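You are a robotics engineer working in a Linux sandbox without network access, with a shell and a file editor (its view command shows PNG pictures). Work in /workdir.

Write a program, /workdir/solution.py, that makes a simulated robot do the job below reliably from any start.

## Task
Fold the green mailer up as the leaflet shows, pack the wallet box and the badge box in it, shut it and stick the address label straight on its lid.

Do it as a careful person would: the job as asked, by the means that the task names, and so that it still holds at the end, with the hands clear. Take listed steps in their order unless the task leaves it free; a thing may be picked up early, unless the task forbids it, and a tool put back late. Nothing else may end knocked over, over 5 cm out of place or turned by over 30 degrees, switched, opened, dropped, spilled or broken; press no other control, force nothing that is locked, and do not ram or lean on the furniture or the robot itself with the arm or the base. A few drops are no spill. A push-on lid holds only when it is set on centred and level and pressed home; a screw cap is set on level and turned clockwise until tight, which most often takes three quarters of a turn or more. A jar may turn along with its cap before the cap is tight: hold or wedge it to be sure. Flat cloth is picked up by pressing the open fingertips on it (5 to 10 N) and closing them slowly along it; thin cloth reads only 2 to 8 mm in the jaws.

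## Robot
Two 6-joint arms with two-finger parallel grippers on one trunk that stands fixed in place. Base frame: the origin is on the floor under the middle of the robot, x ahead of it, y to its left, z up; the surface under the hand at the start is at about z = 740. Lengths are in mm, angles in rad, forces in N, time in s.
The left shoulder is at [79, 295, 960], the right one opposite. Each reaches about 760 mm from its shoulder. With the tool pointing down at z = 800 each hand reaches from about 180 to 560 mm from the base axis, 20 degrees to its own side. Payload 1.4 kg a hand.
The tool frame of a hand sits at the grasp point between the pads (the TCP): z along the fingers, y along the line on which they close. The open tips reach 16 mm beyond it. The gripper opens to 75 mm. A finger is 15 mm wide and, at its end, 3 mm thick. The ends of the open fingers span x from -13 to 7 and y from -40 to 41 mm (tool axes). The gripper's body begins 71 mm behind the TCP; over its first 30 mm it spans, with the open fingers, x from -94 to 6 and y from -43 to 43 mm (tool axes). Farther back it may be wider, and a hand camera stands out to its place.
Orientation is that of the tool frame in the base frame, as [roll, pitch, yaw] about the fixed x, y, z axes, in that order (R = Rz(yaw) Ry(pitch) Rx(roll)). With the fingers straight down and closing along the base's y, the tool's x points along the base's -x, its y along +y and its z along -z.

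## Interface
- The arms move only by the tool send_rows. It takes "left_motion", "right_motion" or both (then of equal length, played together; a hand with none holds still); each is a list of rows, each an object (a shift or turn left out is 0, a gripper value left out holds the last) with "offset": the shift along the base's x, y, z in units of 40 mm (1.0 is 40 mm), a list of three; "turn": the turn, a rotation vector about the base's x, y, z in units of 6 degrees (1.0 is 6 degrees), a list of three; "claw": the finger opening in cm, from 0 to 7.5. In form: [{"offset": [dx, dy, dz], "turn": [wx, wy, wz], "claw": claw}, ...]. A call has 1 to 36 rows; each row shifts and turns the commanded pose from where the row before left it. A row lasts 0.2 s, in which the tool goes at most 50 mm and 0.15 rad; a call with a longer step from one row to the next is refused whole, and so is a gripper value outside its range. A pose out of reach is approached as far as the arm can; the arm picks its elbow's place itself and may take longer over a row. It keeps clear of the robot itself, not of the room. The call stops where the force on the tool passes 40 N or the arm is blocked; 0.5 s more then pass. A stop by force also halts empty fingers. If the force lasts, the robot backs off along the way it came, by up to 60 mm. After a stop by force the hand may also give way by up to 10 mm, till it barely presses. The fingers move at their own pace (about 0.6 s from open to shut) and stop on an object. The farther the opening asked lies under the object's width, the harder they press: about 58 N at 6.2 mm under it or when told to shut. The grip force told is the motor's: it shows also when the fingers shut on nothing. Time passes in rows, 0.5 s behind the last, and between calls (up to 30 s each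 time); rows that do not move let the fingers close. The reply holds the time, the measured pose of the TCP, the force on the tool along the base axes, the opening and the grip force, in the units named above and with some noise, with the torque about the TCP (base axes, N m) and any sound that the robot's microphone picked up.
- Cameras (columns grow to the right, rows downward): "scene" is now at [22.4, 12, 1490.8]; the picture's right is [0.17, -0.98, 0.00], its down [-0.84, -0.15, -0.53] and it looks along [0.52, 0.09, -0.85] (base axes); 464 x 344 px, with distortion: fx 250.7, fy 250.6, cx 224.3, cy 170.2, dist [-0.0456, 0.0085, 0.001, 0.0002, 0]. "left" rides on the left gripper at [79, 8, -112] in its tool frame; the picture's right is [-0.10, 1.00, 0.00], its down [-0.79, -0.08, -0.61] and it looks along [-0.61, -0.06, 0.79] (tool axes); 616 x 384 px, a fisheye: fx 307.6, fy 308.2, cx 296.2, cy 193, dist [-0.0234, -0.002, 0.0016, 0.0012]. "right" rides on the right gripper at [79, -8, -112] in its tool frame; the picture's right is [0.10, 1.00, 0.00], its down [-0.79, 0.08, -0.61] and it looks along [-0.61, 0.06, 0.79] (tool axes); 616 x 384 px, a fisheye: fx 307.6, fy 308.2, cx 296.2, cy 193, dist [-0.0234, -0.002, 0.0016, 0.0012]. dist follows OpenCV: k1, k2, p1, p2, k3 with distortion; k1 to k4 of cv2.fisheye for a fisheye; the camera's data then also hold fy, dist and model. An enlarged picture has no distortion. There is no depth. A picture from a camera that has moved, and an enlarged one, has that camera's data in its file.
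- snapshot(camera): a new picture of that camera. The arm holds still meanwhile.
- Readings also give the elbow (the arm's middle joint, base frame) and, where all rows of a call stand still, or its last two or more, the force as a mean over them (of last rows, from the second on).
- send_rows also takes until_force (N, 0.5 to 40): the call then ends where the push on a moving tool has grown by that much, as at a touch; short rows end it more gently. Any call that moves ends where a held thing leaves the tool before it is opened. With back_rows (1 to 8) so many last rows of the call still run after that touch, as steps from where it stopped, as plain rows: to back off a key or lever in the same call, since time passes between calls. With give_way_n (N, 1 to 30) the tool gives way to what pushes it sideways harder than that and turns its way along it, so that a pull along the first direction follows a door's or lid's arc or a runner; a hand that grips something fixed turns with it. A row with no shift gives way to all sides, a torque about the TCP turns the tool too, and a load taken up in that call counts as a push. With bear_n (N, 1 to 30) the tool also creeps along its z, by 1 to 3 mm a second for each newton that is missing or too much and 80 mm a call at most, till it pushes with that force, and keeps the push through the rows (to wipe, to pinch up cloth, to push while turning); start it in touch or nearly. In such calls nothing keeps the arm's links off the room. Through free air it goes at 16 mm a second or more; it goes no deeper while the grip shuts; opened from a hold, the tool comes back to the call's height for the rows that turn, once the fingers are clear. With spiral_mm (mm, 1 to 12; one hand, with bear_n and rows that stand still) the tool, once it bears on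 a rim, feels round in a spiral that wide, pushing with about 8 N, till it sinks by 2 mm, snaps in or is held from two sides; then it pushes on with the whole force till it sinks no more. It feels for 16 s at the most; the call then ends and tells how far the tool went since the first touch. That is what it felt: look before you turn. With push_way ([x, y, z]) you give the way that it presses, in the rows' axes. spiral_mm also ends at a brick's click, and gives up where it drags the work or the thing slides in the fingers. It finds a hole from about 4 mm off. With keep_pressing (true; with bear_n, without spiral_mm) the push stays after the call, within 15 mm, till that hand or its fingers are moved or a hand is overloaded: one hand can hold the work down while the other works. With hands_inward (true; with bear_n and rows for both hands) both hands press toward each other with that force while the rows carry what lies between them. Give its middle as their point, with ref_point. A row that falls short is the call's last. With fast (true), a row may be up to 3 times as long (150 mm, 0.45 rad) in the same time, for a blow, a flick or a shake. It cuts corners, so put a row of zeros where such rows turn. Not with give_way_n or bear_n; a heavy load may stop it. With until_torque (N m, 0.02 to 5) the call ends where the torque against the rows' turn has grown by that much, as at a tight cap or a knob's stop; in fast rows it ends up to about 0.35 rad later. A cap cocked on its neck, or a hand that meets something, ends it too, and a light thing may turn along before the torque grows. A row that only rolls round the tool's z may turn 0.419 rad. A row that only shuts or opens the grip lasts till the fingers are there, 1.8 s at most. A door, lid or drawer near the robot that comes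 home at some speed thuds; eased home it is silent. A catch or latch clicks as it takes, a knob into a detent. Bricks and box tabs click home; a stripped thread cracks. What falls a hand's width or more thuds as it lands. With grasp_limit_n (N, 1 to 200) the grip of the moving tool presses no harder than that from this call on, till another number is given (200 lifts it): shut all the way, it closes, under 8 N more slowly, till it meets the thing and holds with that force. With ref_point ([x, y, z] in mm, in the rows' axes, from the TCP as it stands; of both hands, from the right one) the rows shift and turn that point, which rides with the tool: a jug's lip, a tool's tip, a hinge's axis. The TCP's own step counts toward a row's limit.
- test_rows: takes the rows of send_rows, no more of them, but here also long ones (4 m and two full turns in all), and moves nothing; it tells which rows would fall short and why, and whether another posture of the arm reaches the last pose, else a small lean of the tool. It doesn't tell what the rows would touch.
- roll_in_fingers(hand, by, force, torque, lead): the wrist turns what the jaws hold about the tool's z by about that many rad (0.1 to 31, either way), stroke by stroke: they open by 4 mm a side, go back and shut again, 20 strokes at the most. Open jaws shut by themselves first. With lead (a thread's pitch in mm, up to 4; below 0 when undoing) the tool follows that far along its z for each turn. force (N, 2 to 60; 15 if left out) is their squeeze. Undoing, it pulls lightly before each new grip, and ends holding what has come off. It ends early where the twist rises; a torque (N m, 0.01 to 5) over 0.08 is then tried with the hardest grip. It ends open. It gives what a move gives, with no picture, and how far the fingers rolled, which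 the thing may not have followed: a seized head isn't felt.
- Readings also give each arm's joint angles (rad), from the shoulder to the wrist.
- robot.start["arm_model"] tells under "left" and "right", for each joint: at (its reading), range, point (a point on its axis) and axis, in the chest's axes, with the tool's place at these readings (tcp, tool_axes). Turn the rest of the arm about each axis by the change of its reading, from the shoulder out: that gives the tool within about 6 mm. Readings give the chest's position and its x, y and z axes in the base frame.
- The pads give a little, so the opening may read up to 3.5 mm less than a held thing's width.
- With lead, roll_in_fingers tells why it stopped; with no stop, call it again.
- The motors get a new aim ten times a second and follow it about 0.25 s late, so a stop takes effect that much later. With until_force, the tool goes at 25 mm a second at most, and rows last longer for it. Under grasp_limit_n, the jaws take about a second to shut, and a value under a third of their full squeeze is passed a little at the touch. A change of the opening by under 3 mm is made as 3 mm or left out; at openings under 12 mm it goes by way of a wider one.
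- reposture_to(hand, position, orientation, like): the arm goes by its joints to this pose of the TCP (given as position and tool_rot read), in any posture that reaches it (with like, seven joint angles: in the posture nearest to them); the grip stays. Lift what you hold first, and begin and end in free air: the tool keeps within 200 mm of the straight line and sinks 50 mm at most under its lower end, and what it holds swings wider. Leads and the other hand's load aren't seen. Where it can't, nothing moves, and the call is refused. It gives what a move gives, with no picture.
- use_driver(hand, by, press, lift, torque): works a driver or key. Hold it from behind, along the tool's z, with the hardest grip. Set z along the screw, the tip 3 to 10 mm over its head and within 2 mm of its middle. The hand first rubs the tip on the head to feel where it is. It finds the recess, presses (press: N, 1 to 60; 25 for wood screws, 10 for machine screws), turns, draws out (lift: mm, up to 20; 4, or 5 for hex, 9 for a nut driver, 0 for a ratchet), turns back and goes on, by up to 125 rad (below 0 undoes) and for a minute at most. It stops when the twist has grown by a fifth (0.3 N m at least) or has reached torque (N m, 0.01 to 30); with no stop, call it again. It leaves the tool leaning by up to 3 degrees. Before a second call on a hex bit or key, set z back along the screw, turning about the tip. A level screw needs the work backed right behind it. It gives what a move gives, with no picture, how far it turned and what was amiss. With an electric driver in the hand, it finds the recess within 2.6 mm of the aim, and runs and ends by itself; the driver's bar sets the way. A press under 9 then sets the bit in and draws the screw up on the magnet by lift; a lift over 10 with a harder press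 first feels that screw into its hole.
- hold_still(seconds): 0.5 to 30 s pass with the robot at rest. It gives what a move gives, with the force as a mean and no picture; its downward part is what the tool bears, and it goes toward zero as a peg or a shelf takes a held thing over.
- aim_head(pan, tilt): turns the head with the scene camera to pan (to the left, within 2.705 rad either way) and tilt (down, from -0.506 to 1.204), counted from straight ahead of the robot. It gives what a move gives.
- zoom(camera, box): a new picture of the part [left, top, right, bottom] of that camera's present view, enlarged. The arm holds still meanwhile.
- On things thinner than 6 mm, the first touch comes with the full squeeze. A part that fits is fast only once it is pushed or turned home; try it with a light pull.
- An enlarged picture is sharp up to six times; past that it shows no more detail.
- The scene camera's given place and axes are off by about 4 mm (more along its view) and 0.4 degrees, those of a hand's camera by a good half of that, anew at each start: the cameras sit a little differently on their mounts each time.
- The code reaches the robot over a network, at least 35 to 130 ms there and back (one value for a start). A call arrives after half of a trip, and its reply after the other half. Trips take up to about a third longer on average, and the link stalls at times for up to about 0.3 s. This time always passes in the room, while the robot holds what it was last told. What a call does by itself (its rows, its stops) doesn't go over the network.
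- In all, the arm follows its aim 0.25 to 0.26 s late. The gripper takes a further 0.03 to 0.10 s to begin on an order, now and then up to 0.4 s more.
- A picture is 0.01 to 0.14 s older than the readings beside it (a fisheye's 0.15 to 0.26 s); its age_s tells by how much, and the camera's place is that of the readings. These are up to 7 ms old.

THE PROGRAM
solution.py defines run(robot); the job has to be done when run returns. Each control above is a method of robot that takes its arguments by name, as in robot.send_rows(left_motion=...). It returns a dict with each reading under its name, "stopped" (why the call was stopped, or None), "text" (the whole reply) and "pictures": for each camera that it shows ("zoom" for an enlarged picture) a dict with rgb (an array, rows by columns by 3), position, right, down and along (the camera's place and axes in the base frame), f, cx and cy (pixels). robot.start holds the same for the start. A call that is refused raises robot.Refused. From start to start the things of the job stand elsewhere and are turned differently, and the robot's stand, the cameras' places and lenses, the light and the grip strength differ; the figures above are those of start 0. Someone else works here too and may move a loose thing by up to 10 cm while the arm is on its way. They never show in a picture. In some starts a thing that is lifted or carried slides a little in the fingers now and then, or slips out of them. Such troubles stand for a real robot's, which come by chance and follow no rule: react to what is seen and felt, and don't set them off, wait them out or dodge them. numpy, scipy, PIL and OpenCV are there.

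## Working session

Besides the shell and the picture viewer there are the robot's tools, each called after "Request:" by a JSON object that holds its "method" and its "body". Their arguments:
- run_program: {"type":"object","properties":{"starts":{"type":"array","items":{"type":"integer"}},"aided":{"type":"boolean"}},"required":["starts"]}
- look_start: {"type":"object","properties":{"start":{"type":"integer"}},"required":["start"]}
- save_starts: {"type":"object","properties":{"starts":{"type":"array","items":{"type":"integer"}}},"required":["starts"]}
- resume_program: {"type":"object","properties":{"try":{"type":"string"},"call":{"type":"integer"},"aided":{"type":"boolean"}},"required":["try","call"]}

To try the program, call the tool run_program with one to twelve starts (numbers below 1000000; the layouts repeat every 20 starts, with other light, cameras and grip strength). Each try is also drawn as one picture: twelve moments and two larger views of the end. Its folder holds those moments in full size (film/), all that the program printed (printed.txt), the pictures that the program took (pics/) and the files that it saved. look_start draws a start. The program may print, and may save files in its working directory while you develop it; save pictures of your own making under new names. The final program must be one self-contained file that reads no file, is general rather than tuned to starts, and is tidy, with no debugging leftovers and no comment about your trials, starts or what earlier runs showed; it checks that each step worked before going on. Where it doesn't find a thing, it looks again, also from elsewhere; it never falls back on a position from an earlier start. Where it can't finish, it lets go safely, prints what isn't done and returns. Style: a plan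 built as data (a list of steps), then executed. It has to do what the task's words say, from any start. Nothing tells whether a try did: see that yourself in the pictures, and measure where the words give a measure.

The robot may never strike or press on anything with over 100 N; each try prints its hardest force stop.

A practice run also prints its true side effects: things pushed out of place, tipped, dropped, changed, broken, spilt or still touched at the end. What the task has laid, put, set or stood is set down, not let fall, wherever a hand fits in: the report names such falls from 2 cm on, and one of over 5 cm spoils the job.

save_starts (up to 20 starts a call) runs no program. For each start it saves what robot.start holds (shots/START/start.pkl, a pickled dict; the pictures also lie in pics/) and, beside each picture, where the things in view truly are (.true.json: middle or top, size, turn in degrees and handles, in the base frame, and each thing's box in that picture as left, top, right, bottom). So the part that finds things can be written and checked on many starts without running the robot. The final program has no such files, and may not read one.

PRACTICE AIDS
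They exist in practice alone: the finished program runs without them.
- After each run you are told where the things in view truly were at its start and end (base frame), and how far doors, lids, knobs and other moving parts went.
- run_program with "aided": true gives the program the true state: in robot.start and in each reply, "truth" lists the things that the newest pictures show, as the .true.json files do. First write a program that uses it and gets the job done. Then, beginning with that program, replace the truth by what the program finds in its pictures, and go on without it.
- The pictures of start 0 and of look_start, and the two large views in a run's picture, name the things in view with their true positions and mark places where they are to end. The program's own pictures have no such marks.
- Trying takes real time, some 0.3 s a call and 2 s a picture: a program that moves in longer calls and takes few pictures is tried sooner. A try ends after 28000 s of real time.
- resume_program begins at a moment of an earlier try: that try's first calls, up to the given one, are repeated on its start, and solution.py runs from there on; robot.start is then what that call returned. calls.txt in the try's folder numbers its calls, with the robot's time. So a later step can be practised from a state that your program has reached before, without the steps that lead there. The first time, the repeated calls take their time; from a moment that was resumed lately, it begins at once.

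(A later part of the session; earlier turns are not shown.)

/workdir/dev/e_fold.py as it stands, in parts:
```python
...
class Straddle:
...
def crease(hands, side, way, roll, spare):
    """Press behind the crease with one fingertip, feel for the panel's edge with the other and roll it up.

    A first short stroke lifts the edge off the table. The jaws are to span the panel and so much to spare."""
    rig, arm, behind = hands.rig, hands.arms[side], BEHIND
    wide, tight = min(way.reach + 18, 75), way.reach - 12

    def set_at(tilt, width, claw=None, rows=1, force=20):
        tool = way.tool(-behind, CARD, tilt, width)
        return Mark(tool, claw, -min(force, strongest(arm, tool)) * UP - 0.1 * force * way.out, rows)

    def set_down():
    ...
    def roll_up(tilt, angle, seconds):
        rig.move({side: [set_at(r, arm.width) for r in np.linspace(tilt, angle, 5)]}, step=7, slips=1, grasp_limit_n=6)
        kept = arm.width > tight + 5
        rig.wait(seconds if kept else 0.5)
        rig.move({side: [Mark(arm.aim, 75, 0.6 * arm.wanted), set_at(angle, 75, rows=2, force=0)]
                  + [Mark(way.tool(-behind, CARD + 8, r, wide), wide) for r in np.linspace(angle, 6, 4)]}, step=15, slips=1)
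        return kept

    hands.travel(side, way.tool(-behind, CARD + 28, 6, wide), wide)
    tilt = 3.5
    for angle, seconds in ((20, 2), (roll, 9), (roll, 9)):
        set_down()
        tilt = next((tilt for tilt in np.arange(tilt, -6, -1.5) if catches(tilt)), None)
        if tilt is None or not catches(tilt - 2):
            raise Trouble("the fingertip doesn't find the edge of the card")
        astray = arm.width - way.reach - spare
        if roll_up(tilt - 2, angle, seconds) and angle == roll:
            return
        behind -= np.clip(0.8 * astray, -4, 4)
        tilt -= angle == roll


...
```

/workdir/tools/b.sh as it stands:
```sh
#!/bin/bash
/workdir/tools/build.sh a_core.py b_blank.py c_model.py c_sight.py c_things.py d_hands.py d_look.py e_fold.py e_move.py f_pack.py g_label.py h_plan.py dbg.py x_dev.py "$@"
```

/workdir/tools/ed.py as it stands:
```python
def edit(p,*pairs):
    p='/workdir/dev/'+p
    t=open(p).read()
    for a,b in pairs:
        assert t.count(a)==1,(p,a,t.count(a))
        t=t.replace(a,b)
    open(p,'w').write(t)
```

```bash
cd /workdir && python3 - <<'E'
import sys; sys.path.insert(0,'/workdir/tools')
from ed import edit
edit('e_fold.py',
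('''    A first short stroke lifts the edge off the table. The jaws are to span the panel and so much to spare."""''',
'''    Short strokes come first. They lift the edge off the table, and bring the fingertip so near the crease that the
    jaws span the panel and just so much to spare."""'''),
('''    tilt = 3.5
    for angle, seconds in ((20, 2), (roll, 9), (roll, 9)):
''','''    tilt, nearest = 3.5, np.inf
    for stroke in range(4):
'''),
('''        if roll_up(tilt - 2, angle, seconds) and angle == roll:
            return
        behind -= np.clip(0.8 * astray, -4, 4)
        tilt -= angle == roll
''','''        nearest = min(nearest, astray)
        full = stroke == 3 or (stroke > 0 and nearest < 2)
        if roll_up(tilt - 2, *((roll, 9) if full else (20, 2))) and full:
            return
        behind -= np.clip(0.9 * astray, -5, 5)
        tilt -= full
'''))
E
cat dev/e45.py tools/b.sh; echo "t,L" > dev/variant.txt; tools/b.sh e45.py; cat dev/g_label.py
```

```text
def pre(h):
    S={s.what:s for s in PLAN[0]}
    for w in variant().split(','):
        if w=='L': STOP[0]=None; continue
        attempt(h,S[{'t':'tuck the flap in','r':'fold the flap again','p':'press the lid home','b':'bend the lid down'}[w]])
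def run(robot): go(robot,'113_start705/537',first='bend',pre=pre,stop='lay the label')
#!/bin/bash
/workdir/tools/build.sh a_core.py b_blank.py c_model.py c_sight.py c_things.py d_hands.py d_look.py e_fold.py e_move.py f_pack.py g_label.py h_plan.py dbg.py x_dev.py "$@"
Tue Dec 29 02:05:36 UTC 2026


# ---------------------------------------------------------------- the label

LOW = 11.0


def hovering(pitch):
    """The height of the jaws at which the hanging label just clears the lid."""
    return 82 * np.sin(np.radians(pitch)) + 10


class Pinch:
    """The jaws on the label's free end, in its frame, with the fingers turned from its length by a slant."""

    def __init__(self, slant, face):
        self.slant, self.along = slant, turn(UP, slant) @ (0, 1, 0)
        self.point = np.array([14 * np.sin(np.radians(slant)), -28.5, 0])
        self.grip = hand(self.point, self.along, face * np.cross(self.along, UP))

    def tool(self, pitch, height=0.0, back=0.0, width=0.0):
        """The pose with the fingers pitched down and the lower fingertip at a height over the pinch."""
        tipped = about(self.point, np.cross(UP, self.along), pitch)
        return pose(height * UP - back * self.along + width / 2 * tipped[:3, 2]) @ tipped @ self.grip

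    def outline(self, slope, height):
        """The label's edge as it slopes down from the jaws at a height: along the fingers, and flat where it has come down."""
        points, slope = np.array([(x, y, 0) for x in (-30, 30) for y in np.linspace(-42.5, 42.5, 5)]), np.radians(slope)
        aloft = np.minimum((points - self.point) @ self.along, height / np.sin(slope))
        return points + np.outer(aloft * (np.cos(slope) - 1), self.along) + np.outer(height - aloft * np.sin(slope), UP)

    def twist(self, pitch):
        """Held at a slant, the label rests on one long edge. How far (rad) it turns clockwise as it is pressed flat."""
        return np.radians(pitch) ** 2 * np.sin(np.radians(2 * self.slant)) / 4 * (abs(self.slant) > 20)

    def picking(self, pitch):
        under = 14 * np.tan(np.radians(pitch)) + 6
        width = max((under + 10) / np.cos(np.radians(pitch)), 26)
        steps = [(-under, 40, width), (-under, 0, width), (-2, 0, width), (0, 0, 0), (15, -4, 0), (35, -9, 0), (70, -19, 0)]
        return np.array([self.tool(pitch, *step) for step in steps]), [step[2] for step in steps]

    def laying(self, pitch):
        steps = [(hovering(pitch) + 25, 0), (hovering(pitch), 0), (LOW, 0), (6, 0), (9, 0), (9, 24), (35, 28)]
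        return np.array([self.tool(pitch, *step) for step in steps])


def best_pitch(hands, frame, paths, widths, touched):
    """The merit and the ease of the best of some paths of the right hand, which get steeper, and its index."""
    scores = hands.rate("right", frame @ np.array(paths), widths, touched=touched)
    merits = np.minimum(scores, 0.8) - 0.06 * np.arange(len(paths))
    return merits.max(), scores[merits.argmax()], merits.argmax()


def plan_label(hands):
    """The best pinch for both taking the label and laying it, with the ease and the hand's pitch for each.

    The hand should come to the lid from the right: from the left, its arm would hide the label."""
    options, picks, lays = [], (20, 30, 40, 50), (20, 28, 36)
    pinches = [Pinch(slant, face) for slant in range(-75, 76, 15) for face in (1, -1)]
    for pinch in [hands.pinch] if hands.pinch else pinches:
        paths, widths = zip(*map(pinch.picking, picks))
        picking = best_pitch(hands, hands.label, paths, np.max(widths, 0), ("feeder", "label"))
        if picking[1] > -0.3:
            laying = best_pitch(hands, hands.mailer.place @ ON_LID, list(map(pinch.laying, lays)), 0, ("lid", "flap", "front wall"))
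            sight = max(wrap(yaw_of(hands.mailer.place) + 90 + pinch.slant) + 45, 8) / 75
            merit = min(picking[0], laying[0], sight) + 0.3 * (picking[0] + laying[0]) - abs(pinch.slant) / 400
            options.append((merit, min(picking[1], laying[1], sight), pinch, picks[picking[2]], lays[laying[2]]))
    return max(options, key=lambda option: option[0], default=(0, -1, None, 0, 0))[1:]


def take_label(hands, pinch, pitch):
    """Pinch the label's free end and peel it off the feeder. If the arm hides it there, look again without the arm."""
    rig, label, (path, widths) = hands.rig, hands.label, pinch.picking(pitch)
    behind, under, touch, shut, *peel = label @ path
    hands.travel("right", behind, widths[0])
    place = close_look(hands, rig.scene, block("label", label, LABEL), "white")
    if place is None or np.linalg.norm(gap(place, label)) > 8:
        hands.draw_back("right")
        find_label(hands)
        if np.linalg.norm(gap(hands.label, label)) > 5:
            raise Trouble("the label isn't where it was")
        hands.travel("right", behind, widths[0])
    rig.settle("right", 2, 2)
    rig.move({"right": [under, touch, Mark(shut, 0, rows=8, gradual=True), Mark(shut, rows=3)]}, step=6, grasp_limit_n=25)
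    hands.pinch = pinch
    hands.things.pop("label", None)
    rig.move({"right": peel}, step=5)


def aim_label(hands, pinch, pitch):
    """Lower the label till it nearly lies on the lid, and put it straight there. Gives the frame for the hand's poses."""
    rig, aim, edge = hands.rig, hands.mailer.place @ ON_LID, rim(block("label", pose(), LABEL).corners()[:4, :2])[0]
    view = watch(hands, carry(aim, edge), aim @ pinch.tool(pitch, LOW))
    for count, (height, slope, twist) in enumerate([(hovering(pitch), pitch + 5, -0.6)] + [(LOW, 0.8 * pitch, 1)] * 4):
        rig.move({"right": [aim @ pinch.tool(pitch, height)]}, step=6)
        rig.settle("right")
        close = rig.zoom(view, block("mailer", hands.mailer.place, (170, 110, WALL + 20)).corners())
        misfit, mailer = Fit(close, hands.mailer, (), PANELS).best([(0, 0, 0)])
        shift = np.linalg.norm(gap(mailer.place, hands.mailer.place))
        if misfit > 0.12 or shift > 20:
            raise Trouble("the mailer isn't where it was")
        meant = mailer.place @ ON_LID @ pose((0, 3, 0), spin(UP, twist * pinch.twist(pitch)))
        seen, share = match(close, Tints(without_arms(hands, close)).votes("white"), pinch.outline(slope, height), meant)
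        if share < -0.15:
            hands.pinch = None
            raise Trouble("the label isn't between the fingers")
        hands.mailer, off = mailer, gap(seen, meant) * (1, 1, 0, 0, 0, 1) * (share > 0.2)
        sticks = count > 1 and shift > 4
        if sticks or (count and np.linalg.norm(off[:3]) < 4 and abs(off[5]) < 0.025):
            break
        aim = nudged(seen, off) @ inv(seen) @ aim
    return aim


def lay_label(hands):
    """Lay the label on the lid, and let it go once the other hand holds it down."""
    rig, place = hands.rig, hands.mailer.place
    score, pinch, pick, lay = plan_label(hands)
    hands.need(score, "take the label to the lid")
    above, *_ = path = place @ ON_LID @ pinch.laying(lay)
    hold, room = hands.find_hold("left", [ON_LID[:2, 3] + (0, 17)], [], filling(hands.arms["right"], path[-4:]) + (0, 0, 0, 6), 30)
    hands.need(room, "hold the label down")
    if hands.pinch is None:
        take_label(hands, pinch, pick)
    hands.travel("right", above)
    down, opened, away, off = aim_label(hands, pinch, lay) @ pinch.laying(lay)[-4:]
    holding_down = hands.mailer.place @ inv(place) @ hold.tool
    hands.travel("left", raised(holding_down, 35), hold.claw)
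    rig.move({"right": [down], "left": [raised(holding_down, 18)]}, step=4)
    hands.pinch = None
    try:
        hands.bear("left", holding_down, 8)
    finally:
        rig.move({"right": [Mark(down, 8, rows=3), opened, away, off]}, step=4, slips=1)
    hands.let_go("left")


def smooth_label(hands):
    """Dab the label down all over, from its middle outward, while the other hand keeps the mailer still."""
    spots = sorted(product(range(-24, 25, 12), np.linspace(-37, 37, 7), [0]), key=np.linalg.norm)
    places, rots = carry(hands.mailer.place @ hands.stuck, spots), ROTATIONS[ROTATIONS[:, 2, 2] < -0.8]
    paths, holds, options = hand_on(rots[:, None], places), side_holds(hands.mailer, "left", 72), []
    for hold, room in zip(holds, hands.rate("left", np.stack([raised(holds, 25), holds], 1), 50, touched=PANELS)):
        scores = np.minimum(hands.rate("right", paths[:, -4:], 0, other=filling(hands.arms["left"], hold, 50)), room)
        merits = np.minimum(scores, 1) - rots[:, 2, 2] - 0.02 * len(options)
        options.append((merits.max(), scores[merits.argmax()], hold, paths[merits.argmax()]))
    _, score, hold, tools = max(options, key=lambda option: option[0])
    hands.need(score, "smooth the label")
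    hands.press("left", Mark(hold, 50), 10)
    hands.travel("right", raised(tools[0], 20))
    hands.rig.move({"right": [mark for tool in tools for mark in (
        raised(tool, 8), Mark(tool, force=-1.5 * UP, rows=4), Mark(tool, force=-7 * UP, rows=2), Mark(tool, force=-7 * UP),
        Mark(raised(tool, 8), rows=2))]}, step=20)
```

Request:
{"method": "resume_program", "body": {"try": "113_start705", "call": 537, "aided": true}}

```text
start 705: the program ran to its end; ended at 2284 s after 102 calls; force stops 0; side effects: none; picture: runs/119_start705/film.png
truly, at the start (base frame, mm): green mailer middle [334.0, 62.0, 741.0], turned -57.0 degrees; wallet box middle [323.0, 293.0, 749.0], turned 141.0 degrees; green mailer inside top [338.0, 64.0, 743.0], turned -57.0 degrees; badge box middle [627.0, 306.0, 748.0], turned -71.0 degrees; address label middle [329.0, -351.0, 815.0], turned -79.0 degrees; green mailer left back ear middle [346.0, 191.0, 741.0], turned to 0.0 degrees (shut 90.0, open 0.0); green mailer left wall top middle [256.0, 185.0, 741.0], turned to -0.0 degrees (shut 90.0, open 0.0); green mailer left inner wall middle [239.0, 212.0, 741.0], turned to -0.0 degrees (shut 90.0, open 0.0); green mailer left outer wall middle [274.0, 158.0, 741.0], turned to -0.0 degrees (shut 90.0, open 0.0); green mailer right front ear middle [322.0, -67.0, 741.0], turned to -0.0 degrees (shut 90.0, open 0.0); green mailer left lid wing middle [420.0, 227.0, 741.0], turned to 0.0 degrees (shut 90.0, open 0.0); green mailer front wall middle [266.0, 19.0, 741.0], turned to 0.0 degrees (shut 90.0, open 0.0); green mailer back wall middle [403.0, 106.0, 741.0], turned to -0.0 degrees (shut 90.0, open 0.0); green mailer right outer wall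 middle [395.0, -33.0, 741.0], turned to -0.0 degrees (shut 90.0, open 0.0); green mailer right wall top middle [413.0, -61.0, 741.0], turned to -0.0 degrees (shut 90.0, open 0.0); green mailer left front ear middle [212.0, 106.0, 741.0], turned to -0.0 degrees (shut 90.0, open 0.0)
truly, at the end (base frame, mm): address label middle [406.0, 75.0, 800.0], turned -83.0 degrees; label feeder middle [369.0, -343.0, 777.0], turned -80.0 degrees; green mailer left wall top middle [396.0, 180.0, 800.0], turned to 92.2 degrees (shut 90.0, open 0.0); green mailer left outer wall middle [395.0, 183.0, 771.0], turned to 89.5 degrees (shut 90.0, open 0.0); green mailer left inner wall middle [396.0, 176.0, 772.0], turned to 87.1 degrees (shut 90.0, open 0.0); green mailer left lid wing middle [398.0, 170.0, 777.0], turned to 95.0 degrees (shut 90.0, open 0.0); hanger bar middle [425.0, -746.0, 746.0], turned 180.0 degrees; green mailer lid middle [403.0, 100.0, 798.0], turned to 91.3 degrees (shut 90.0, open 0.0); green mailer front wall middle [351.0, 95.0, 771.0], turned to 89.2 degrees (shut 90.0, open 0.0); green mailer tuck flap middle [354.0, 95.0, 770.0], turned to 88.3 degrees (shut 90.0, open 0.0); green mailer back wall middle [454.0, 104.0, 771.0], turned to 91.2 degrees (shut 90.0, open 0.0)
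truly, parts that move: green mailer left back ear turns from 90 (shut) to 0 (open) degrees: 0 at the start, 0 to 0 on the way, 0 at the end; green mailer left wall top turns from 90 (shut) to 0 (open) degrees: -0 at the start, -0 to 92.2 on the way, 92.2 at the end; green mailer left inner wall turns from 90 (shut) to 0 (open) degrees: -0 at the start, -0 to 87.1 on the way, 87.1 at the end; green mailer left outer wall turns from 90 (shut) to 0 (open) degrees: -0 at the start, -0 to 90.4 on the way, 89.5 at the end; green mailer right front ear turns from 90 (shut) to 0 (open) degrees: -0 at the start, -0 to 89.4 on the way, 89.4 at the end; green mailer left lid wing turns from 90 (shut) to 0 (open) degrees: 0 at the start, 0 to 95 on the way, 95 at the end; green mailer front wall turns from 90 (shut) to 0 (open) degrees: 0 at the start, 0 to 89.6 on the way, 89.2 at the end; green mailer back wall turns from 90 (shut) to 0 (open) degrees: -0 at the start, -0 to 91.2 on the way, 91.2 at the end
DONE
```

```bash
cd /workdir; grep -A60 'lay the label' runs/119_start705/log.txt | cut -c1-200 | tail -50
```

```text
== 579 lay the label on the lid t2056 cpu26
  need take the label to the lid 0.84
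  need hold the label down 1.22
582 settl r 485,-150,70 m1,0,1 f-1,0,-1 w36 
583 take_ r 467,-152,76 m-9,8,-1 f-1,1,-1 w4 RIW=84
584 take_ r 439,-142,140 m1,1,5 f2,0,2 w0 RLW=94
588 aim_l r 31,-28,111 m3,0,-2 f0,0,0 w0 BW=91
589 settl r 33,-29,108 m0,0,2 f0,0,0 w0 
590 settl r 34,-30,106 m-1,1,4 f1,0,0 w0 
591 settl r 34,-29,107 m0,1,2 f1,0,1 w0 
  AIM 592 left fit 0.04 share 0.76 seen [ 6.4  1.  61. ] 3.7 true [14.  -0.5 90. ] 7.0 35 0 M [403.0, 101.0, 741.0] -84.0 [401.6 103. ] -83.4
593 aim_l r 43,-27,76 m1,-4,-4 f0,0,0 w0 RFE=89 RIW=84
594 settl r 45,-29,72 m-1,-2,0 f1,0,0 w0 
595 settl r 44,-33,71 m-1,2,1 f0,0,0 w0 
596 settl r 43,-30,73 m1,-1,-1 f0,0,0 w0 
  AIM 597 left fit 0.039 share 0.85 seen [20.   5.3 61. ] -1.8 true [21.6  4.8 69. ] -1.0 8 0 M [403.0, 101.0, 741.0] -84.0 [401.5 103. ] -83.6
598 aim_l r 45,-28,74 m1,-3,-2 f1,-1,0 w0 
599 settl r 46,-30,71 m0,-1,1 f1,0,0 w0 
600 settl r 46,-29,71 m0,-2,1 f1,0,1 w0 
601 settl r 47,-32,70 m-2,0,2 f2,0,1 w0 
  AIM 602 left fit 0.04 share 0.8 seen [22.1  1.5 61. ] 1.1 true [24.2  0.5 67. ] 1.0 4 0 M [403.0, 101.0, 741.0] -84.0 [401.5 103. ] -83.7
604 lay_l r 47,-32,70 m-1,1,-3 f0,0,0 w0 
604 lay_l l 17,21,86 m3,-4,-3 f1,0,-1 w30 
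605 bear l 17,21,65 m3,-4,0 f1,0,-8 w30 L=89 M=[403,101,741]-85 TF=89
606 lay_l r 74,-41,91 m-1,1,5 f3,0,1 w8 L=91 TF=88
SEEN  [400. 103.] -84 [403.0, 101.0, 741.0] -85.0 fit 40,39,40,31,35
  IN address label [25.2  0.8 61. ] 2.0 2 [799.0, 803.0]
== 613 smooth the label down t0 cpu41
  need smooth the label 1.07
615 bear l -78,0,62 m1,0,-1 f2,1,-11 w50 LOW=90
628 smoot r 49,40,66 m-1,-1,4 f1,0,2 w0 M=[403,100,741]-85 ROW=89
630 clear l -95,2,102 m0,-1,1 f-2,0,2 w50 FW=89 LOW=89
SEEN  [400. 102.] -84 [403.0, 100.0, 741.0] -85.0 fit 33,35
LID  [400. 102.] -84 [403.0, 100.0, 741.0] -85.0 fit 19,19
  IN address label [25.2  0.8 60. ] 2.0 2 [798.0, 802.0]
PRINT DONE
```

View /workdir/runs/119_start705/film.png

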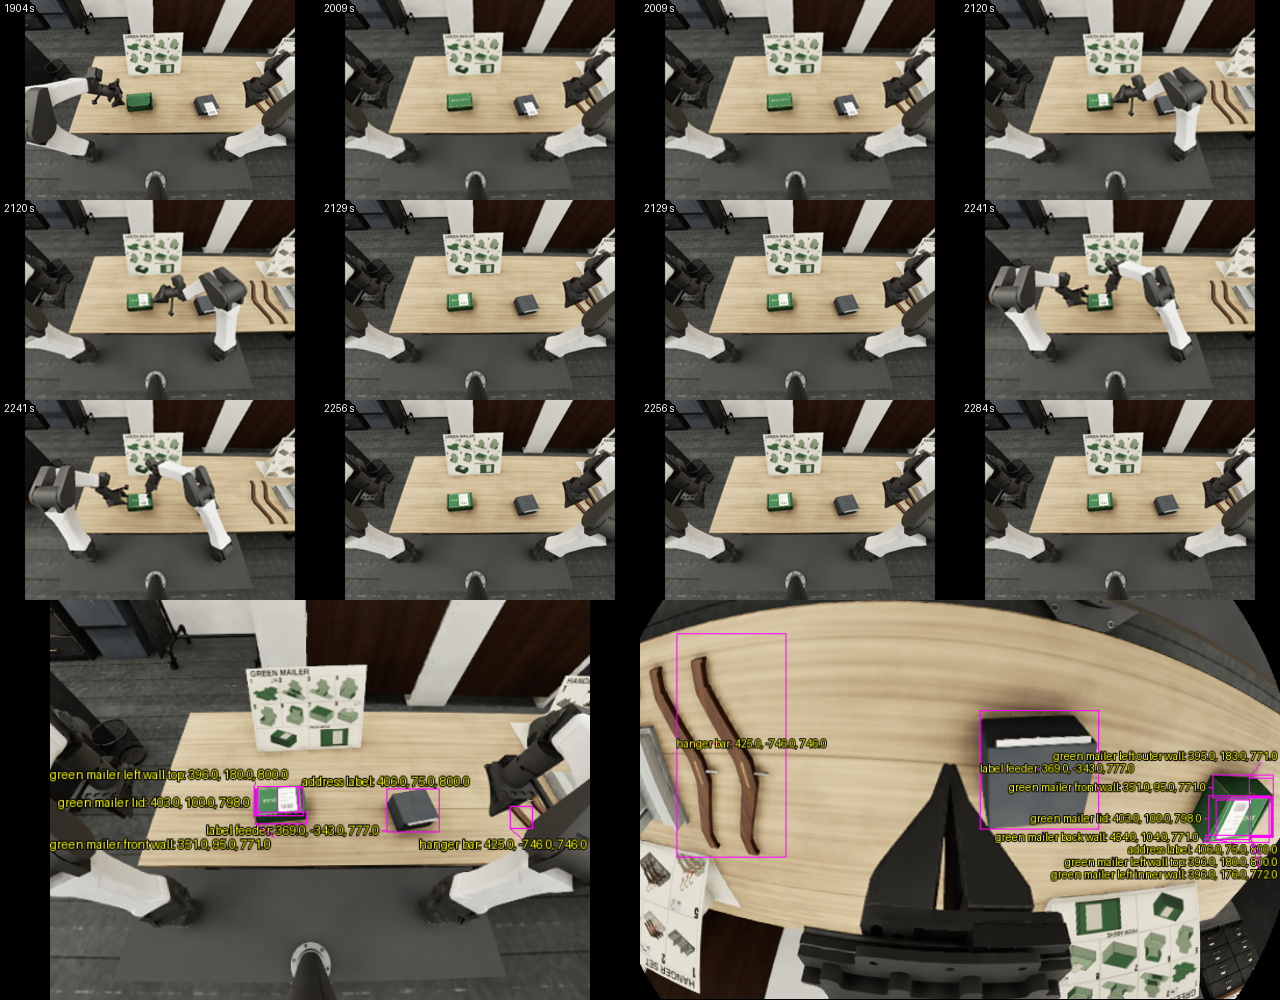

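```bash
cd /workdir && cat dev/a_core.py
```

```text
import copy
import re
from functools import partial
from itertools import product
from typing import NamedTuple

import numpy as np
import cv2
from scipy.sparse.csgraph import dijkstra
from scipy.spatial.distance import cdist
from scipy.spatial.transform import Rotation

SIDES = ("left", "right")
TABLE = 740.0
UP = np.array([0.0, 0.0, 1.0])
TIP = np.array([1.5, 0.0, 16.0])


class Trouble(Exception):
    """A step could not be done or did not work."""


# ---------------------------------------------------------------- poses

def unit(v):
    v = np.asarray(v, float)
    return v / np.linalg.norm(v, axis=-1, keepdims=True)


def spin(axis, angle):
    """Rotation matrices about a unit axis (rad)."""
    x, y, z = axis
    k, angle = np.array([[0, -z, y], [z, 0, -x], [-y, x, 0]]), np.asarray(angle)[..., None, None]
    return np.eye(3) + np.sin(angle) * k + (1 - np.cos(angle)) * (k @ k)


def turn(axis, degrees):
    return spin(unit(axis), np.radians(degrees))


def from_vector(v):
    size = np.linalg.norm(v)
    return spin(np.asarray(v) / size, size) if size > 1e-12 else np.eye(3)


def to_vector(rot):
    return cv2.Rodrigues(np.ascontiguousarray(rot))[0].ravel() if np.trace(rot) < 2.9 else \
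        np.array([rot[2, 1] - rot[1, 2], rot[0, 2] - rot[2, 0], rot[1, 0] - rot[0, 1]]) \
        * (0.5 + (3 - np.trace(rot)) / 12)


def pose(place=(0, 0, 0), rot=np.eye(3)):
    t = np.zeros(np.broadcast_shapes(np.shape(place)[:-1], np.shape(rot)[:-2]) + (4, 4))
    t[..., :3, :3], t[..., :3, 3], t[..., 3, 3] = rot, place, 1
    return t


def holding(rot, own, place):
    """The poses with these rotations that put a point of their own at a place."""
    return pose(place - (rot @ np.asarray(own, float)[..., None])[..., 0], rot)


def about(point, axis, degrees):
    """The motion that turns about a line."""
    return holding(turn(axis, degrees), point, point)


def flat(x, y, yaw, z=TABLE):
    return pose(np.stack(np.broadcast_arrays(x, y, z), -1), turn(UP, yaw))


def yaw_of(t):
    return np.degrees(np.arctan2(t[1, 0], t[0, 0]))


def wrap(degrees, period=360.0):
    return (degrees + period / 2) % period - period / 2


def inv(t):
    return holding(np.swapaxes(t[..., :3, :3], -1, -2), t[..., :3, 3], 0)


def carry(t, points):
    points = np.asarray(points, float)
    shift = t[..., :3, 3] if points.ndim == 1 or t.ndim == 2 else t[..., None, :3, 3]
    return points @ np.swapaxes(t[..., :3, :3], -1, -2) + shift


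def gap(a, b):
    """Shift and turn that take pose a to pose b."""
    return np.r_[b[:3, 3] - a[:3, 3], to_vector(b[:3, :3] @ a[:3, :3].T)]


def nudged(t, d):
    return pose(t[:3, 3] + d[:3], from_vector(d[3:]) @ t[:3, :3])


def pointing(along=-UP, face=(-1, 0, 0)):
    """Tool rotations from the way the fingers point and the way the camera side faces."""
    z = unit(along)
    x = unit(face - (face * z).sum(-1, keepdims=True) * z)
    return np.stack(np.broadcast_arrays(x, np.cross(z, x), z), -1)


def hand(tip, along=-UP, face=(-1, 0, 0)):
    return holding(pointing(along, face), TIP, tip)


def raised(t, height):
    return pose((0, 0, height)) @ t


# ---------------------------------------------------------------- one arm

class Arm:
    """Kinematics of one arm, with what is known of its joint errors and friction."""

    JOINTS = [0, 1, 3, 4, 5, 6]
    LINKS, CRANK, WRIST = (20.0, 264.0, 252.14, 74.1), np.radians(13.77), np.array([-44.0, 0.0, -166.3])
    STIFFNESS = np.array([80, 80, 80, 10, 10, 10]) * 1000.0
    PLAY = np.radians([0.23, 0.13, 0.14, 0.15, 0.16, 0.27])
    DROOP = np.radians([0, 0, 0, 0.28, 0.12, 0.08])
    # The errors: joint offsets (6), the foot's shift and turn (6), the camera mount's (6), the amount of play.
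    USUAL = np.r_[np.zeros(18), 1.0]
    SPREAD = np.r_[np.radians([0.8, 0.8, 0.8, 2.5, 1.5, 3]), 4, 4, 2.5, np.radians([0.45, 0.45, 0.01]),
                   [1.0] * 3, np.radians([0.15] * 3), 0.35]

    def __init__(self, start, side):
        model, chest = start["arm_model"][side], np.array(start["chest position"])
        self.side = side
        self.sign = 1 if side == "left" else -1
        self.zero = np.array(model["at"])[self.JOINTS]
        self.limits = np.array(model["range"])[self.JOINTS]
        self.points = np.array(model["point"])[self.JOINTS] + chest
        self.axes = np.array([unit(a) for a in np.array(model["axis"])[self.JOINTS]])
        self.home = pose(model["tcp"] + chest, Rotation.from_matrix(np.transpose(model["tool_axes"])).as_matrix())
        joints = self.chain(np.zeros(6))[1]
        self.shoulder = np.r_[joints[0, :2], joints[1, 2]]
        self.errors = self.USUAL.copy()
        self.lag = np.radians([[0.35, 0.85, 0.75, 0.8, 0.65, 0.4]] * 2)
        self.way = np.zeros(6)
        self.command, self.adrift, self.trail, self.shunned = None, False, [], []
        self.read(start)
        self.restart()
        self.mount = inv(self.reading) @ View(start["pictures"][side]).pose

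    def read(self, reply):
        rot = Rotation.from_euler("xyz", reply[self.side + "_tool_rot"]).as_matrix()
        self.reading = pose(reply[self.side + "_position"], rot)
        self.q = self.solve(self.reading)[0]
        self.command = self.reading if self.command is None else self.command
        self.wound = self.solve(self.command)[0] - self.q
        self.slack = np.tanh(self.wound / (0.6 * self.lag.mean(0)))
        self.width = reply[self.side + "_width"]
        self.posture = list(reply[self.side + "_joint angles"])
        self.felt = np.array(reply[self.side + "_contact_force"])

    def chain(self, q):
        """The tool's pose, and a point and the direction of each joint's axis."""
        rot, shift = np.eye(3), np.zeros(3)
        points, axes = np.empty((6, 3)), np.empty((6, 3))
        for i in range(6):
            points[i], axes[i] = rot @ self.points[i] + shift, rot @ self.axes[i]
            rot = rot @ spin(self.axes[i], q[i] - self.zero[i])
            shift = points[i] - rot @ self.points[i]
        return pose(shift, rot) @ self.home, points, axes

    def solve(self, target):
        """Joint angles for tool poses, and how far (rad) they stay from their ends."""
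        x, z = target[..., :3, 0], target[..., :3, 2]
        wrist = carry(target, self.WRIST) - self.shoulder
        heading = np.arctan2(wrist[..., 1], wrist[..., 0])
        out = np.stack([np.cos(heading), np.sin(heading), 0 * heading], -1)
        pitch = np.arctan2((z * out).sum(-1), z[..., 2]) % (2 * np.pi)
        swing = np.arccos(np.clip(self.sign * (z * np.cross(out, UP)).sum(-1), -1, 1))
        under = np.cos(pitch)[..., None] * out - np.sin(pitch)[..., None] * UP
        roll = np.arctan2(self.sign * (x * np.cross(under, z)).sum(-1), (x * under).sum(-1))
        offset, upper, fore, last = self.LINKS
        r = np.hypot(wrist[..., 0], wrist[..., 1]) - offset - last * np.sin(pitch)
        h = wrist[..., 2] - last * np.cos(pitch)
        bend = np.arccos(np.clip((r * r + h * h - upper**2 - fore**2) / (2 * upper * fore), -1, 1))
        lean = np.arctan2(r, h) - np.arctan2(fore * np.sin(bend), upper + fore * np.cos(bend))
        q = np.stack([-self.sign * heading, lean, bend + self.CRANK, pitch - lean - bend - self.CRANK, swing, roll], -1)
        return q, np.minimum(np.minimum(q - self.limits[:, 0], self.limits[:, 1] - q).min(-1), 1.21 - np.abs(bend - 1.51))

    def forward(self, q):
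        """Tool poses for joint angles, and the places of shoulder, elbow, knuckle, wrist and wrist motor."""
        out = np.stack([np.cos(q[..., 0]), -self.sign * np.sin(q[..., 0]), 0 * q[..., 0]], -1)

        def link(pitch):
            return np.sin(pitch)[..., None] * out + np.cos(pitch)[..., None] * UP

        pitch, swing, roll = q[..., 1:4].sum(-1), q[..., 4:5], self.sign * q[..., 5:6]
        under = link(pitch + np.pi / 2)
        steps = [out, link(q[..., 1]), link(q[..., 1] + q[..., 2] - self.CRANK), link(pitch), under]
        joints = self.shoulder + np.cumsum(np.stack(steps, -2) * np.r_[self.LINKS, -55][:, None], -2)
        z = np.sin(swing) * link(pitch) + self.sign * np.cos(swing) * np.cross(out, UP)
        rot = pointing(z, np.cos(roll) * under + np.sin(roll) * np.cross(under, z))
        return holding(rot, self.WRIST, joints[..., 3, :]), joints

    def weight(self, q):
        """Rough gravity torque on each joint (N m)."""
        tool, points, axes = self.chain(q)
        masses = np.array([1.3, 1.0, 0.45, 0.4, 0.7])[:, None]
        middles = np.vstack([(points[1:4] + points[2:5]) / 2, points[5], carry(tool, (-35, 0, -95))])
        levers = [((middles[max(j - 1, 0):] - points[j]) * masses[max(j - 1, 0):]).sum(0) for j in range(6)]
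        return (axes * np.cross(levers, (0, 0, -0.00981))).sum(1)

    def true_joints(self, q, slack, errors):
        return q + errors[:6] + self.DROOP * np.tanh(self.weight(q) / 0.1) - errors[18] * self.PLAY * slack

    def foot(self, errors):
        """The motion from where the arm is said to be mounted to where it is."""
        return nudged(pose(self.points[0]), errors[6:12]) @ pose(-self.points[0])

    def true_tool(self, q, slack, errors):
        return self.foot(errors) @ self.chain(self.true_joints(q, slack, errors))[0]

    def tool(self):
        """Where the tool truly is."""
        return self.true_tool(self.q, self.slack, self.errors)

    def tip(self):
        return carry(self.tool(), TIP)

    def lens(self, errors=None):
        """The camera's pose in the tool frame."""
        return nudged(self.mount, (self.errors if errors is None else errors)[12:18])

    def miss(self):
        """From where the fingertips are to where they are wanted."""
        return carry(self.aim, TIP) - self.tip()

    def push(self):
        """The force that the fingertips exert, from how far the joints are wound up."""
        wound = self.wound - np.clip(self.wound, -self.lag[0], self.lag[1]) * 0.9
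        tool, points, axes = self.chain(self.q)
        levers = np.cross(axes, carry(tool, TIP) - points)
        return np.linalg.lstsq(levers / self.STIFFNESS[:, None], wound, rcond=None)[0]

    def order(self, target, force):
        """The command that takes the tool to a true pose, allowing for friction, play and a wanted push."""
        q = self.solve(inv(self.foot(self.errors)) @ target)[0]
        self.way = np.clip(self.way + (q - self.aim_q) / np.radians(0.15), -1, 1)
        self.aim, self.aim_q, self.wanted = target, q, force
        wind = self.way * np.where(self.way > 0, self.lag[1], self.lag[0]) + self.load
        tool, points, axes = self.chain(q)
        wind += np.cross(axes, carry(tool, TIP) - points) @ force / self.STIFFNESS
        motors = 2 * q - self.true_joints(q, np.tanh(wind / (0.6 * self.lag.mean(0))), self.errors) + wind
        return self.chain(np.clip(motors, self.limits[:, 0] + 0.02, self.limits[:, 1] - 0.02))[0]

    def row(self, command, claw):
        """The row that leads toward a command."""
        step = gap(self.command, command)
        step /= max(1, np.linalg.norm(step[:3]) / 49, np.linalg.norm(step[3:]) / 0.148)
        self.command = nudged(self.command, step)
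        self.trail.append(self.command)
        row = {"offset": (step[:3] / 40).tolist(), "turn": (np.degrees(step[3:]) / 6).tolist()}
        return row if claw is None else row | {"claw": claw / 10}

    def fall_short(self, row, lack):
        """A call has ended in a row, short of its end by so many mm and degrees."""
        back = gap(self.trail[row], self.trail[row - 1])
        sizes = np.array([np.linalg.norm(back[:3]), np.degrees(np.linalg.norm(back[3:]))])
        self.command = nudged(self.trail[row], back * min(1, sizes @ lack / (sizes @ sizes + 1e-9)))
        self.adrift = True

    def learn_friction(self):
        """After a move through free air: note how far each joint trails."""
        trail = self.wound - self.load
        for j in np.flatnonzero(np.abs(self.way) == 1):
            k = int(self.way[j] > 0)
            self.lag[k, j] += 0.3 * (np.clip(trail[j] * self.way[j], 0, 0.03) - self.lag[k, j])

    def restart(self):
        """Plan on from where the tool is."""
        self.aim_q = self.true_joints(self.q, self.slack, self.errors)
        self.aim = self.tool()
        self.load, self.wanted, self.claw = np.zeros(6), np.zeros(3), self.width


# ---------------------------------------------------------------- pictures

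class View:
    """A picture with its camera."""

    def __init__(self, picture):
        self.rgb = np.asarray(picture["rgb"])
        axes = np.column_stack([picture["right"], picture["down"], picture["along"]])
        self.pose = pose(picture["position"], Rotation.from_matrix(axes).as_matrix())
        self.focal = np.array([picture["f"], picture.get("fy", picture["f"])], float)
        self.centre = np.array([picture["cx"], picture["cy"]], float)
        self.model, self.dist = picture.get("model"), picture.get("dist")
        self.hidden = np.zeros(self.rgb.shape[:2], np.uint8)

    def project(self, points, camera=None):
        q = carry(inv(self.pose if camera is None else camera), points)
        d = self.dist
        if self.model == "fisheye":
            r = np.hypot(q[..., 0], q[..., 1]) + 1e-9
            t = np.minimum(np.arctan2(r, q[..., 2]), 1.6)
            xy = q[..., :2] * (t * (1 + d[0] * t**2 + d[1] * t**4 + d[2] * t**6 + d[3] * t**8) / r)[..., None]
        else:
            xy = q[..., :2] / np.maximum(q[..., 2:], 1.0)
            if self.model == "radial":
                x, y = xy[..., 0], xy[..., 1]
                r2 = x * x + y * y
                k = 1 + d[0] * r2 + d[1] * r2**2 + d[4] * r2**3
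                xy = np.stack([x * k + 2 * d[2] * x * y + d[3] * (r2 + 2 * x * x),
                               y * k + d[2] * (r2 + 2 * y * y) + 2 * d[3] * x * y], -1)
        return xy * self.focal + self.centre

    def colours(self, blur=0.7):
        """The picture as floats, with what the hands hide blanked out."""
        image = cv2.GaussianBlur(self.rgb.astype(np.float32), (0, 0), blur)
        image[self.hidden > 0] = np.nan
        return image

    def from_above(self, frame, xs, ys, z=0.0):
        """The picture laid out on a plane of a frame; rows follow ys and columns xs."""
        x, y = np.meshgrid(xs, ys)
        return sample(self.colours(), self.project(carry(frame, np.stack([x, y, 0 * x + z], -1))))


def sample(image, at):
    at = np.clip(at, -9, 9999).astype(np.float32)
    return cv2.remap(image, at[..., 0], at[..., 1], cv2.INTER_LINEAR,
                     borderMode=cv2.BORDER_CONSTANT, borderValue=(np.nan,) * 4)


def greenness(image):
    return (image[..., 1] - image[..., 0]) / (image.sum(-1) + 30)


# ---------------------------------------------------------------- both arms

class Mark(NamedTuple):
    """A tool pose to go to, with the opening and the push wanted there and the least rows to take."""
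    tool: np.ndarray
    claw: float = None
    force: tuple = (0, 0, 0)
    rows: int = 1
    gradual: bool = False


class Rig:
    """Moves the arms along true poses and takes pictures."""

    def __init__(self, robot):
        self.robot = robot
        self.arms = {side: Arm(robot.start, side) for side in SIDES}
        self.heard = ""
        self.head_error, self.pan = np.eye(4), None

    def note(self, reply):
        for arm in self.arms.values():
            if arm.side + "_position" in reply:
                arm.read(reply)
        self.heard += "".join(line for line in reply["text"].lower().splitlines() if "click" in line)
        return reply

    def orders_for(self, paths, step):
        """For each row of some paths: each arm's command and opening with what it aims at, and the mark headed for."""
        orders, heading_for = {side: [] for side in paths}, []
        for index, marks in enumerate(zip(*paths.values())):
            legs = [(self.arms[side], mark) for side, mark in zip(paths, marks)]
            shifts = [gap(arm.aim @ pose(TIP), mark.tool @ pose(TIP)) for arm, mark in legs]
            count = max(max(np.linalg.norm(d[:3]) / step, np.linalg.norm(d[3:]) / min(0.11, step / 150), mark.rows)
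                        for d, (_, mark) in zip(shifts, legs))
            shares = np.linspace(0, 1, int(np.ceil(count)) + 1)[1:]
            heading_for += [index] * len(shares)
            for d, (arm, mark) in zip(shifts, legs):
                tip, force, claw = arm.aim @ pose(TIP), arm.wanted, arm.claw
                for share in shares:
                    command = arm.order(nudged(tip, d * share) @ pose(-TIP), force + (mark.force - force) * share)
                    if mark.claw is not None:
                        arm.claw = claw + (mark.claw - claw) * (share if mark.gradual else 1)
                    orders[arm.side].append((command, None if mark.claw is None else arm.claw,
                                             arm.aim, arm.aim_q, arm.wanted))
        return orders, heading_for

    def move(self, paths, step=30.0, slips=0, **options):
        """Take each named hand through its marks, at most step mm a row; the hands reach their marks together.

        A call ends where something slides out of the jaws; so many slips are part of the move, which then goes on.
        It also goes on after rows that fall short by little."""
        paths = {side: [mark if isinstance(mark, Mark) else Mark(mark) for mark in path]
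                 for side, path in paths.items()}
        for side, path in paths.items():
            if self.arms[side].solve(np.array([mark.tool for mark in path]))[1].min() < -0.25:
                raise Trouble(f"the {side} hand can't reach that far")
        (orders, heading_for), sent = self.orders_for(paths, step), 0
        while sent < len(heading_for):
            motions = {}
            for arm in (self.arms[side] for side in paths):
                arm.trail = [arm.command]
                motions[arm.side + "_motion"] = [arm.row(*order[:2]) for order in orders[arm.side][sent:sent + 36]]
            reply = self.note(self.robot.send_rows(**motions, **options))
            if reply["stopped"]:
                holds = {side: Mark(arm.aim, force=arm.wanted, rows=4) for side, arm in self.arms.items()}
                for arm in self.arms.values():
                    arm.command, arm.adrift = arm.reading, True
                    arm.read(reply)
                    arm.restart()
                slip = re.search(r"row (\d+).*left the tool", reply["stopped"])
                if not (slip and slips):
                    self.give_up(paths, reply["stopped"])
                rest = {side: path[heading_for[sent + int(slip[1]) - 1]:] for side, path in paths.items()}
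                waiting = {side: [hold] * len(next(iter(rest.values()))) for side, hold in holds.items()}
                return self.move(waiting | rest, step, slips - 1, **options)
            short = re.search(r"(left|right) hand out of reach.*?row (\d+).*short by ([\d.]+) mm and ([\d.]+) rad",
                              reply["text"])
            sent += int(short[2]) if short else 36
            if short:
                lack = np.array([float(short[3]), np.degrees(float(short[4]))])
                for side in paths:
                    self.arms[side].fall_short(int(short[2]), lack * (side == short[1]))
                    self.arms[side].read(reply)
                if lack @ (1, 2) > 22 + 2 * np.linalg.norm(self.arms[short[1]].wanted):
                    for arm in (self.arms[side] for side in paths):
                        arm.aim, arm.aim_q, arm.wanted = orders[arm.side][sent - 1][2:]
                    self.give_up(paths, "cut short, with the " + short[0])

    def give_up(self, sides, why):
        """End a move that can't go on, and mark the postures so that another try takes others."""
        for side in sides:
            self.arms[side].shunned.append(self.arms[side].q)
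        raise Trouble("a move was " + why)

    def follow(self, paths, step=9.0, every_way=False, most=4, **options):
        """Push through marks against a load, up to most N harder or softer than they say as a hand trails or leads."""
        more = {side: np.zeros(3) for side in paths}
        for marks in zip(*paths.values()):
            ways = [np.asarray(mark.force) / (np.linalg.norm(mark.force) + 1e-9) for mark in marks]
            heeded = [np.eye(3) if every_way else np.outer(way, way) for way in ways]
            for _ in range(most):
                self.move({side: [mark._replace(force=mark.force + heed @ more[side])]
                           for side, mark, heed in zip(paths, marks, heeded)}, step, **options)
                trails = [heed @ self.arms[side].miss() for side, heed in zip(paths, heeded)]
                for side, heed, trail in zip(paths, heeded, trails):
                    more[side] = heed @ more[side] + 0.13 * trail
                    more[side] /= max(1, np.linalg.norm(more[side]) / most)
                if max(np.linalg.norm(trail) if every_way else trail @ way for trail, way in zip(trails, ways)) < 4:
                    break

    def anchor(self, side):
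        """In free air: a stop leaves the commanded pose unknown, so name one."""
        arm = self.arms[side]
        try:
            reply = self.robot.reposture_to(
                hand=side, position=arm.reading[:3, 3].tolist(), like=arm.posture,
                orientation=Rotation.from_matrix(arm.reading[:3, :3]).as_euler("xyz").tolist())
        except self.robot.Refused:
            return
        arm.command, arm.adrift = arm.reading, False
        self.note(reply)
        arm.restart()

    def wait(self, seconds):
        self.note(self.robot.hold_still(seconds=seconds))

    def settle(self, side, within=1.2, tries=3):
        """In free air: bring the fingertips closer to their aim."""
        arm = self.arms[side]
        for _ in range(tries):
            if np.linalg.norm(arm.miss()) < within:
                break
            short = arm.aim_q - arm.true_joints(arm.q, arm.slack, arm.errors)
            turn_back = (np.abs(short) > np.radians(0.12)) & (short * arm.way <= 0)
            arm.way[turn_back] = np.sign(short[turn_back]) * 0.8
            arm.load = np.where(turn_back, 0, arm.load + short * (short * arm.way > 0))
            self.move({side: [arm.aim]})

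    def aim_head(self, pan):
        if pan != self.pan:
            self.note(self.robot.aim_head(pan=pan, tilt=1.05))
            self.pan = pan

    def look(self, camera):
        view = View(self.note(self.robot.snapshot(camera=camera))["pictures"][camera])
        view.camera, view.told = camera, view.pose
        if camera == "scene":
            view.pose, self.scene = view.pose @ self.head_error, view
        else:
            view.pose = self.arms[camera].tool() @ self.arms[camera].lens()
        return view

    def zoom(self, view, points, margin=6):
        """An enlarged picture of the part of a view that holds the points."""
        at, size = view.project(points), np.array(view.rgb.shape[1::-1], float)
        low, high = at.min(0) - margin, at.max(0) + margin
        half = size * np.clip(((high - low) / size).max(), 1 / 6, 1) / 2
        middle = np.clip((low + high) / 2, half, size - half)
        reply = self.robot.zoom(camera=view.camera, box=np.r_[middle - half, middle + half].tolist())
        close = View(reply["pictures"]["zoom"])
        close.pose = view.pose @ inv(view.told) @ close.pose
        return close
```

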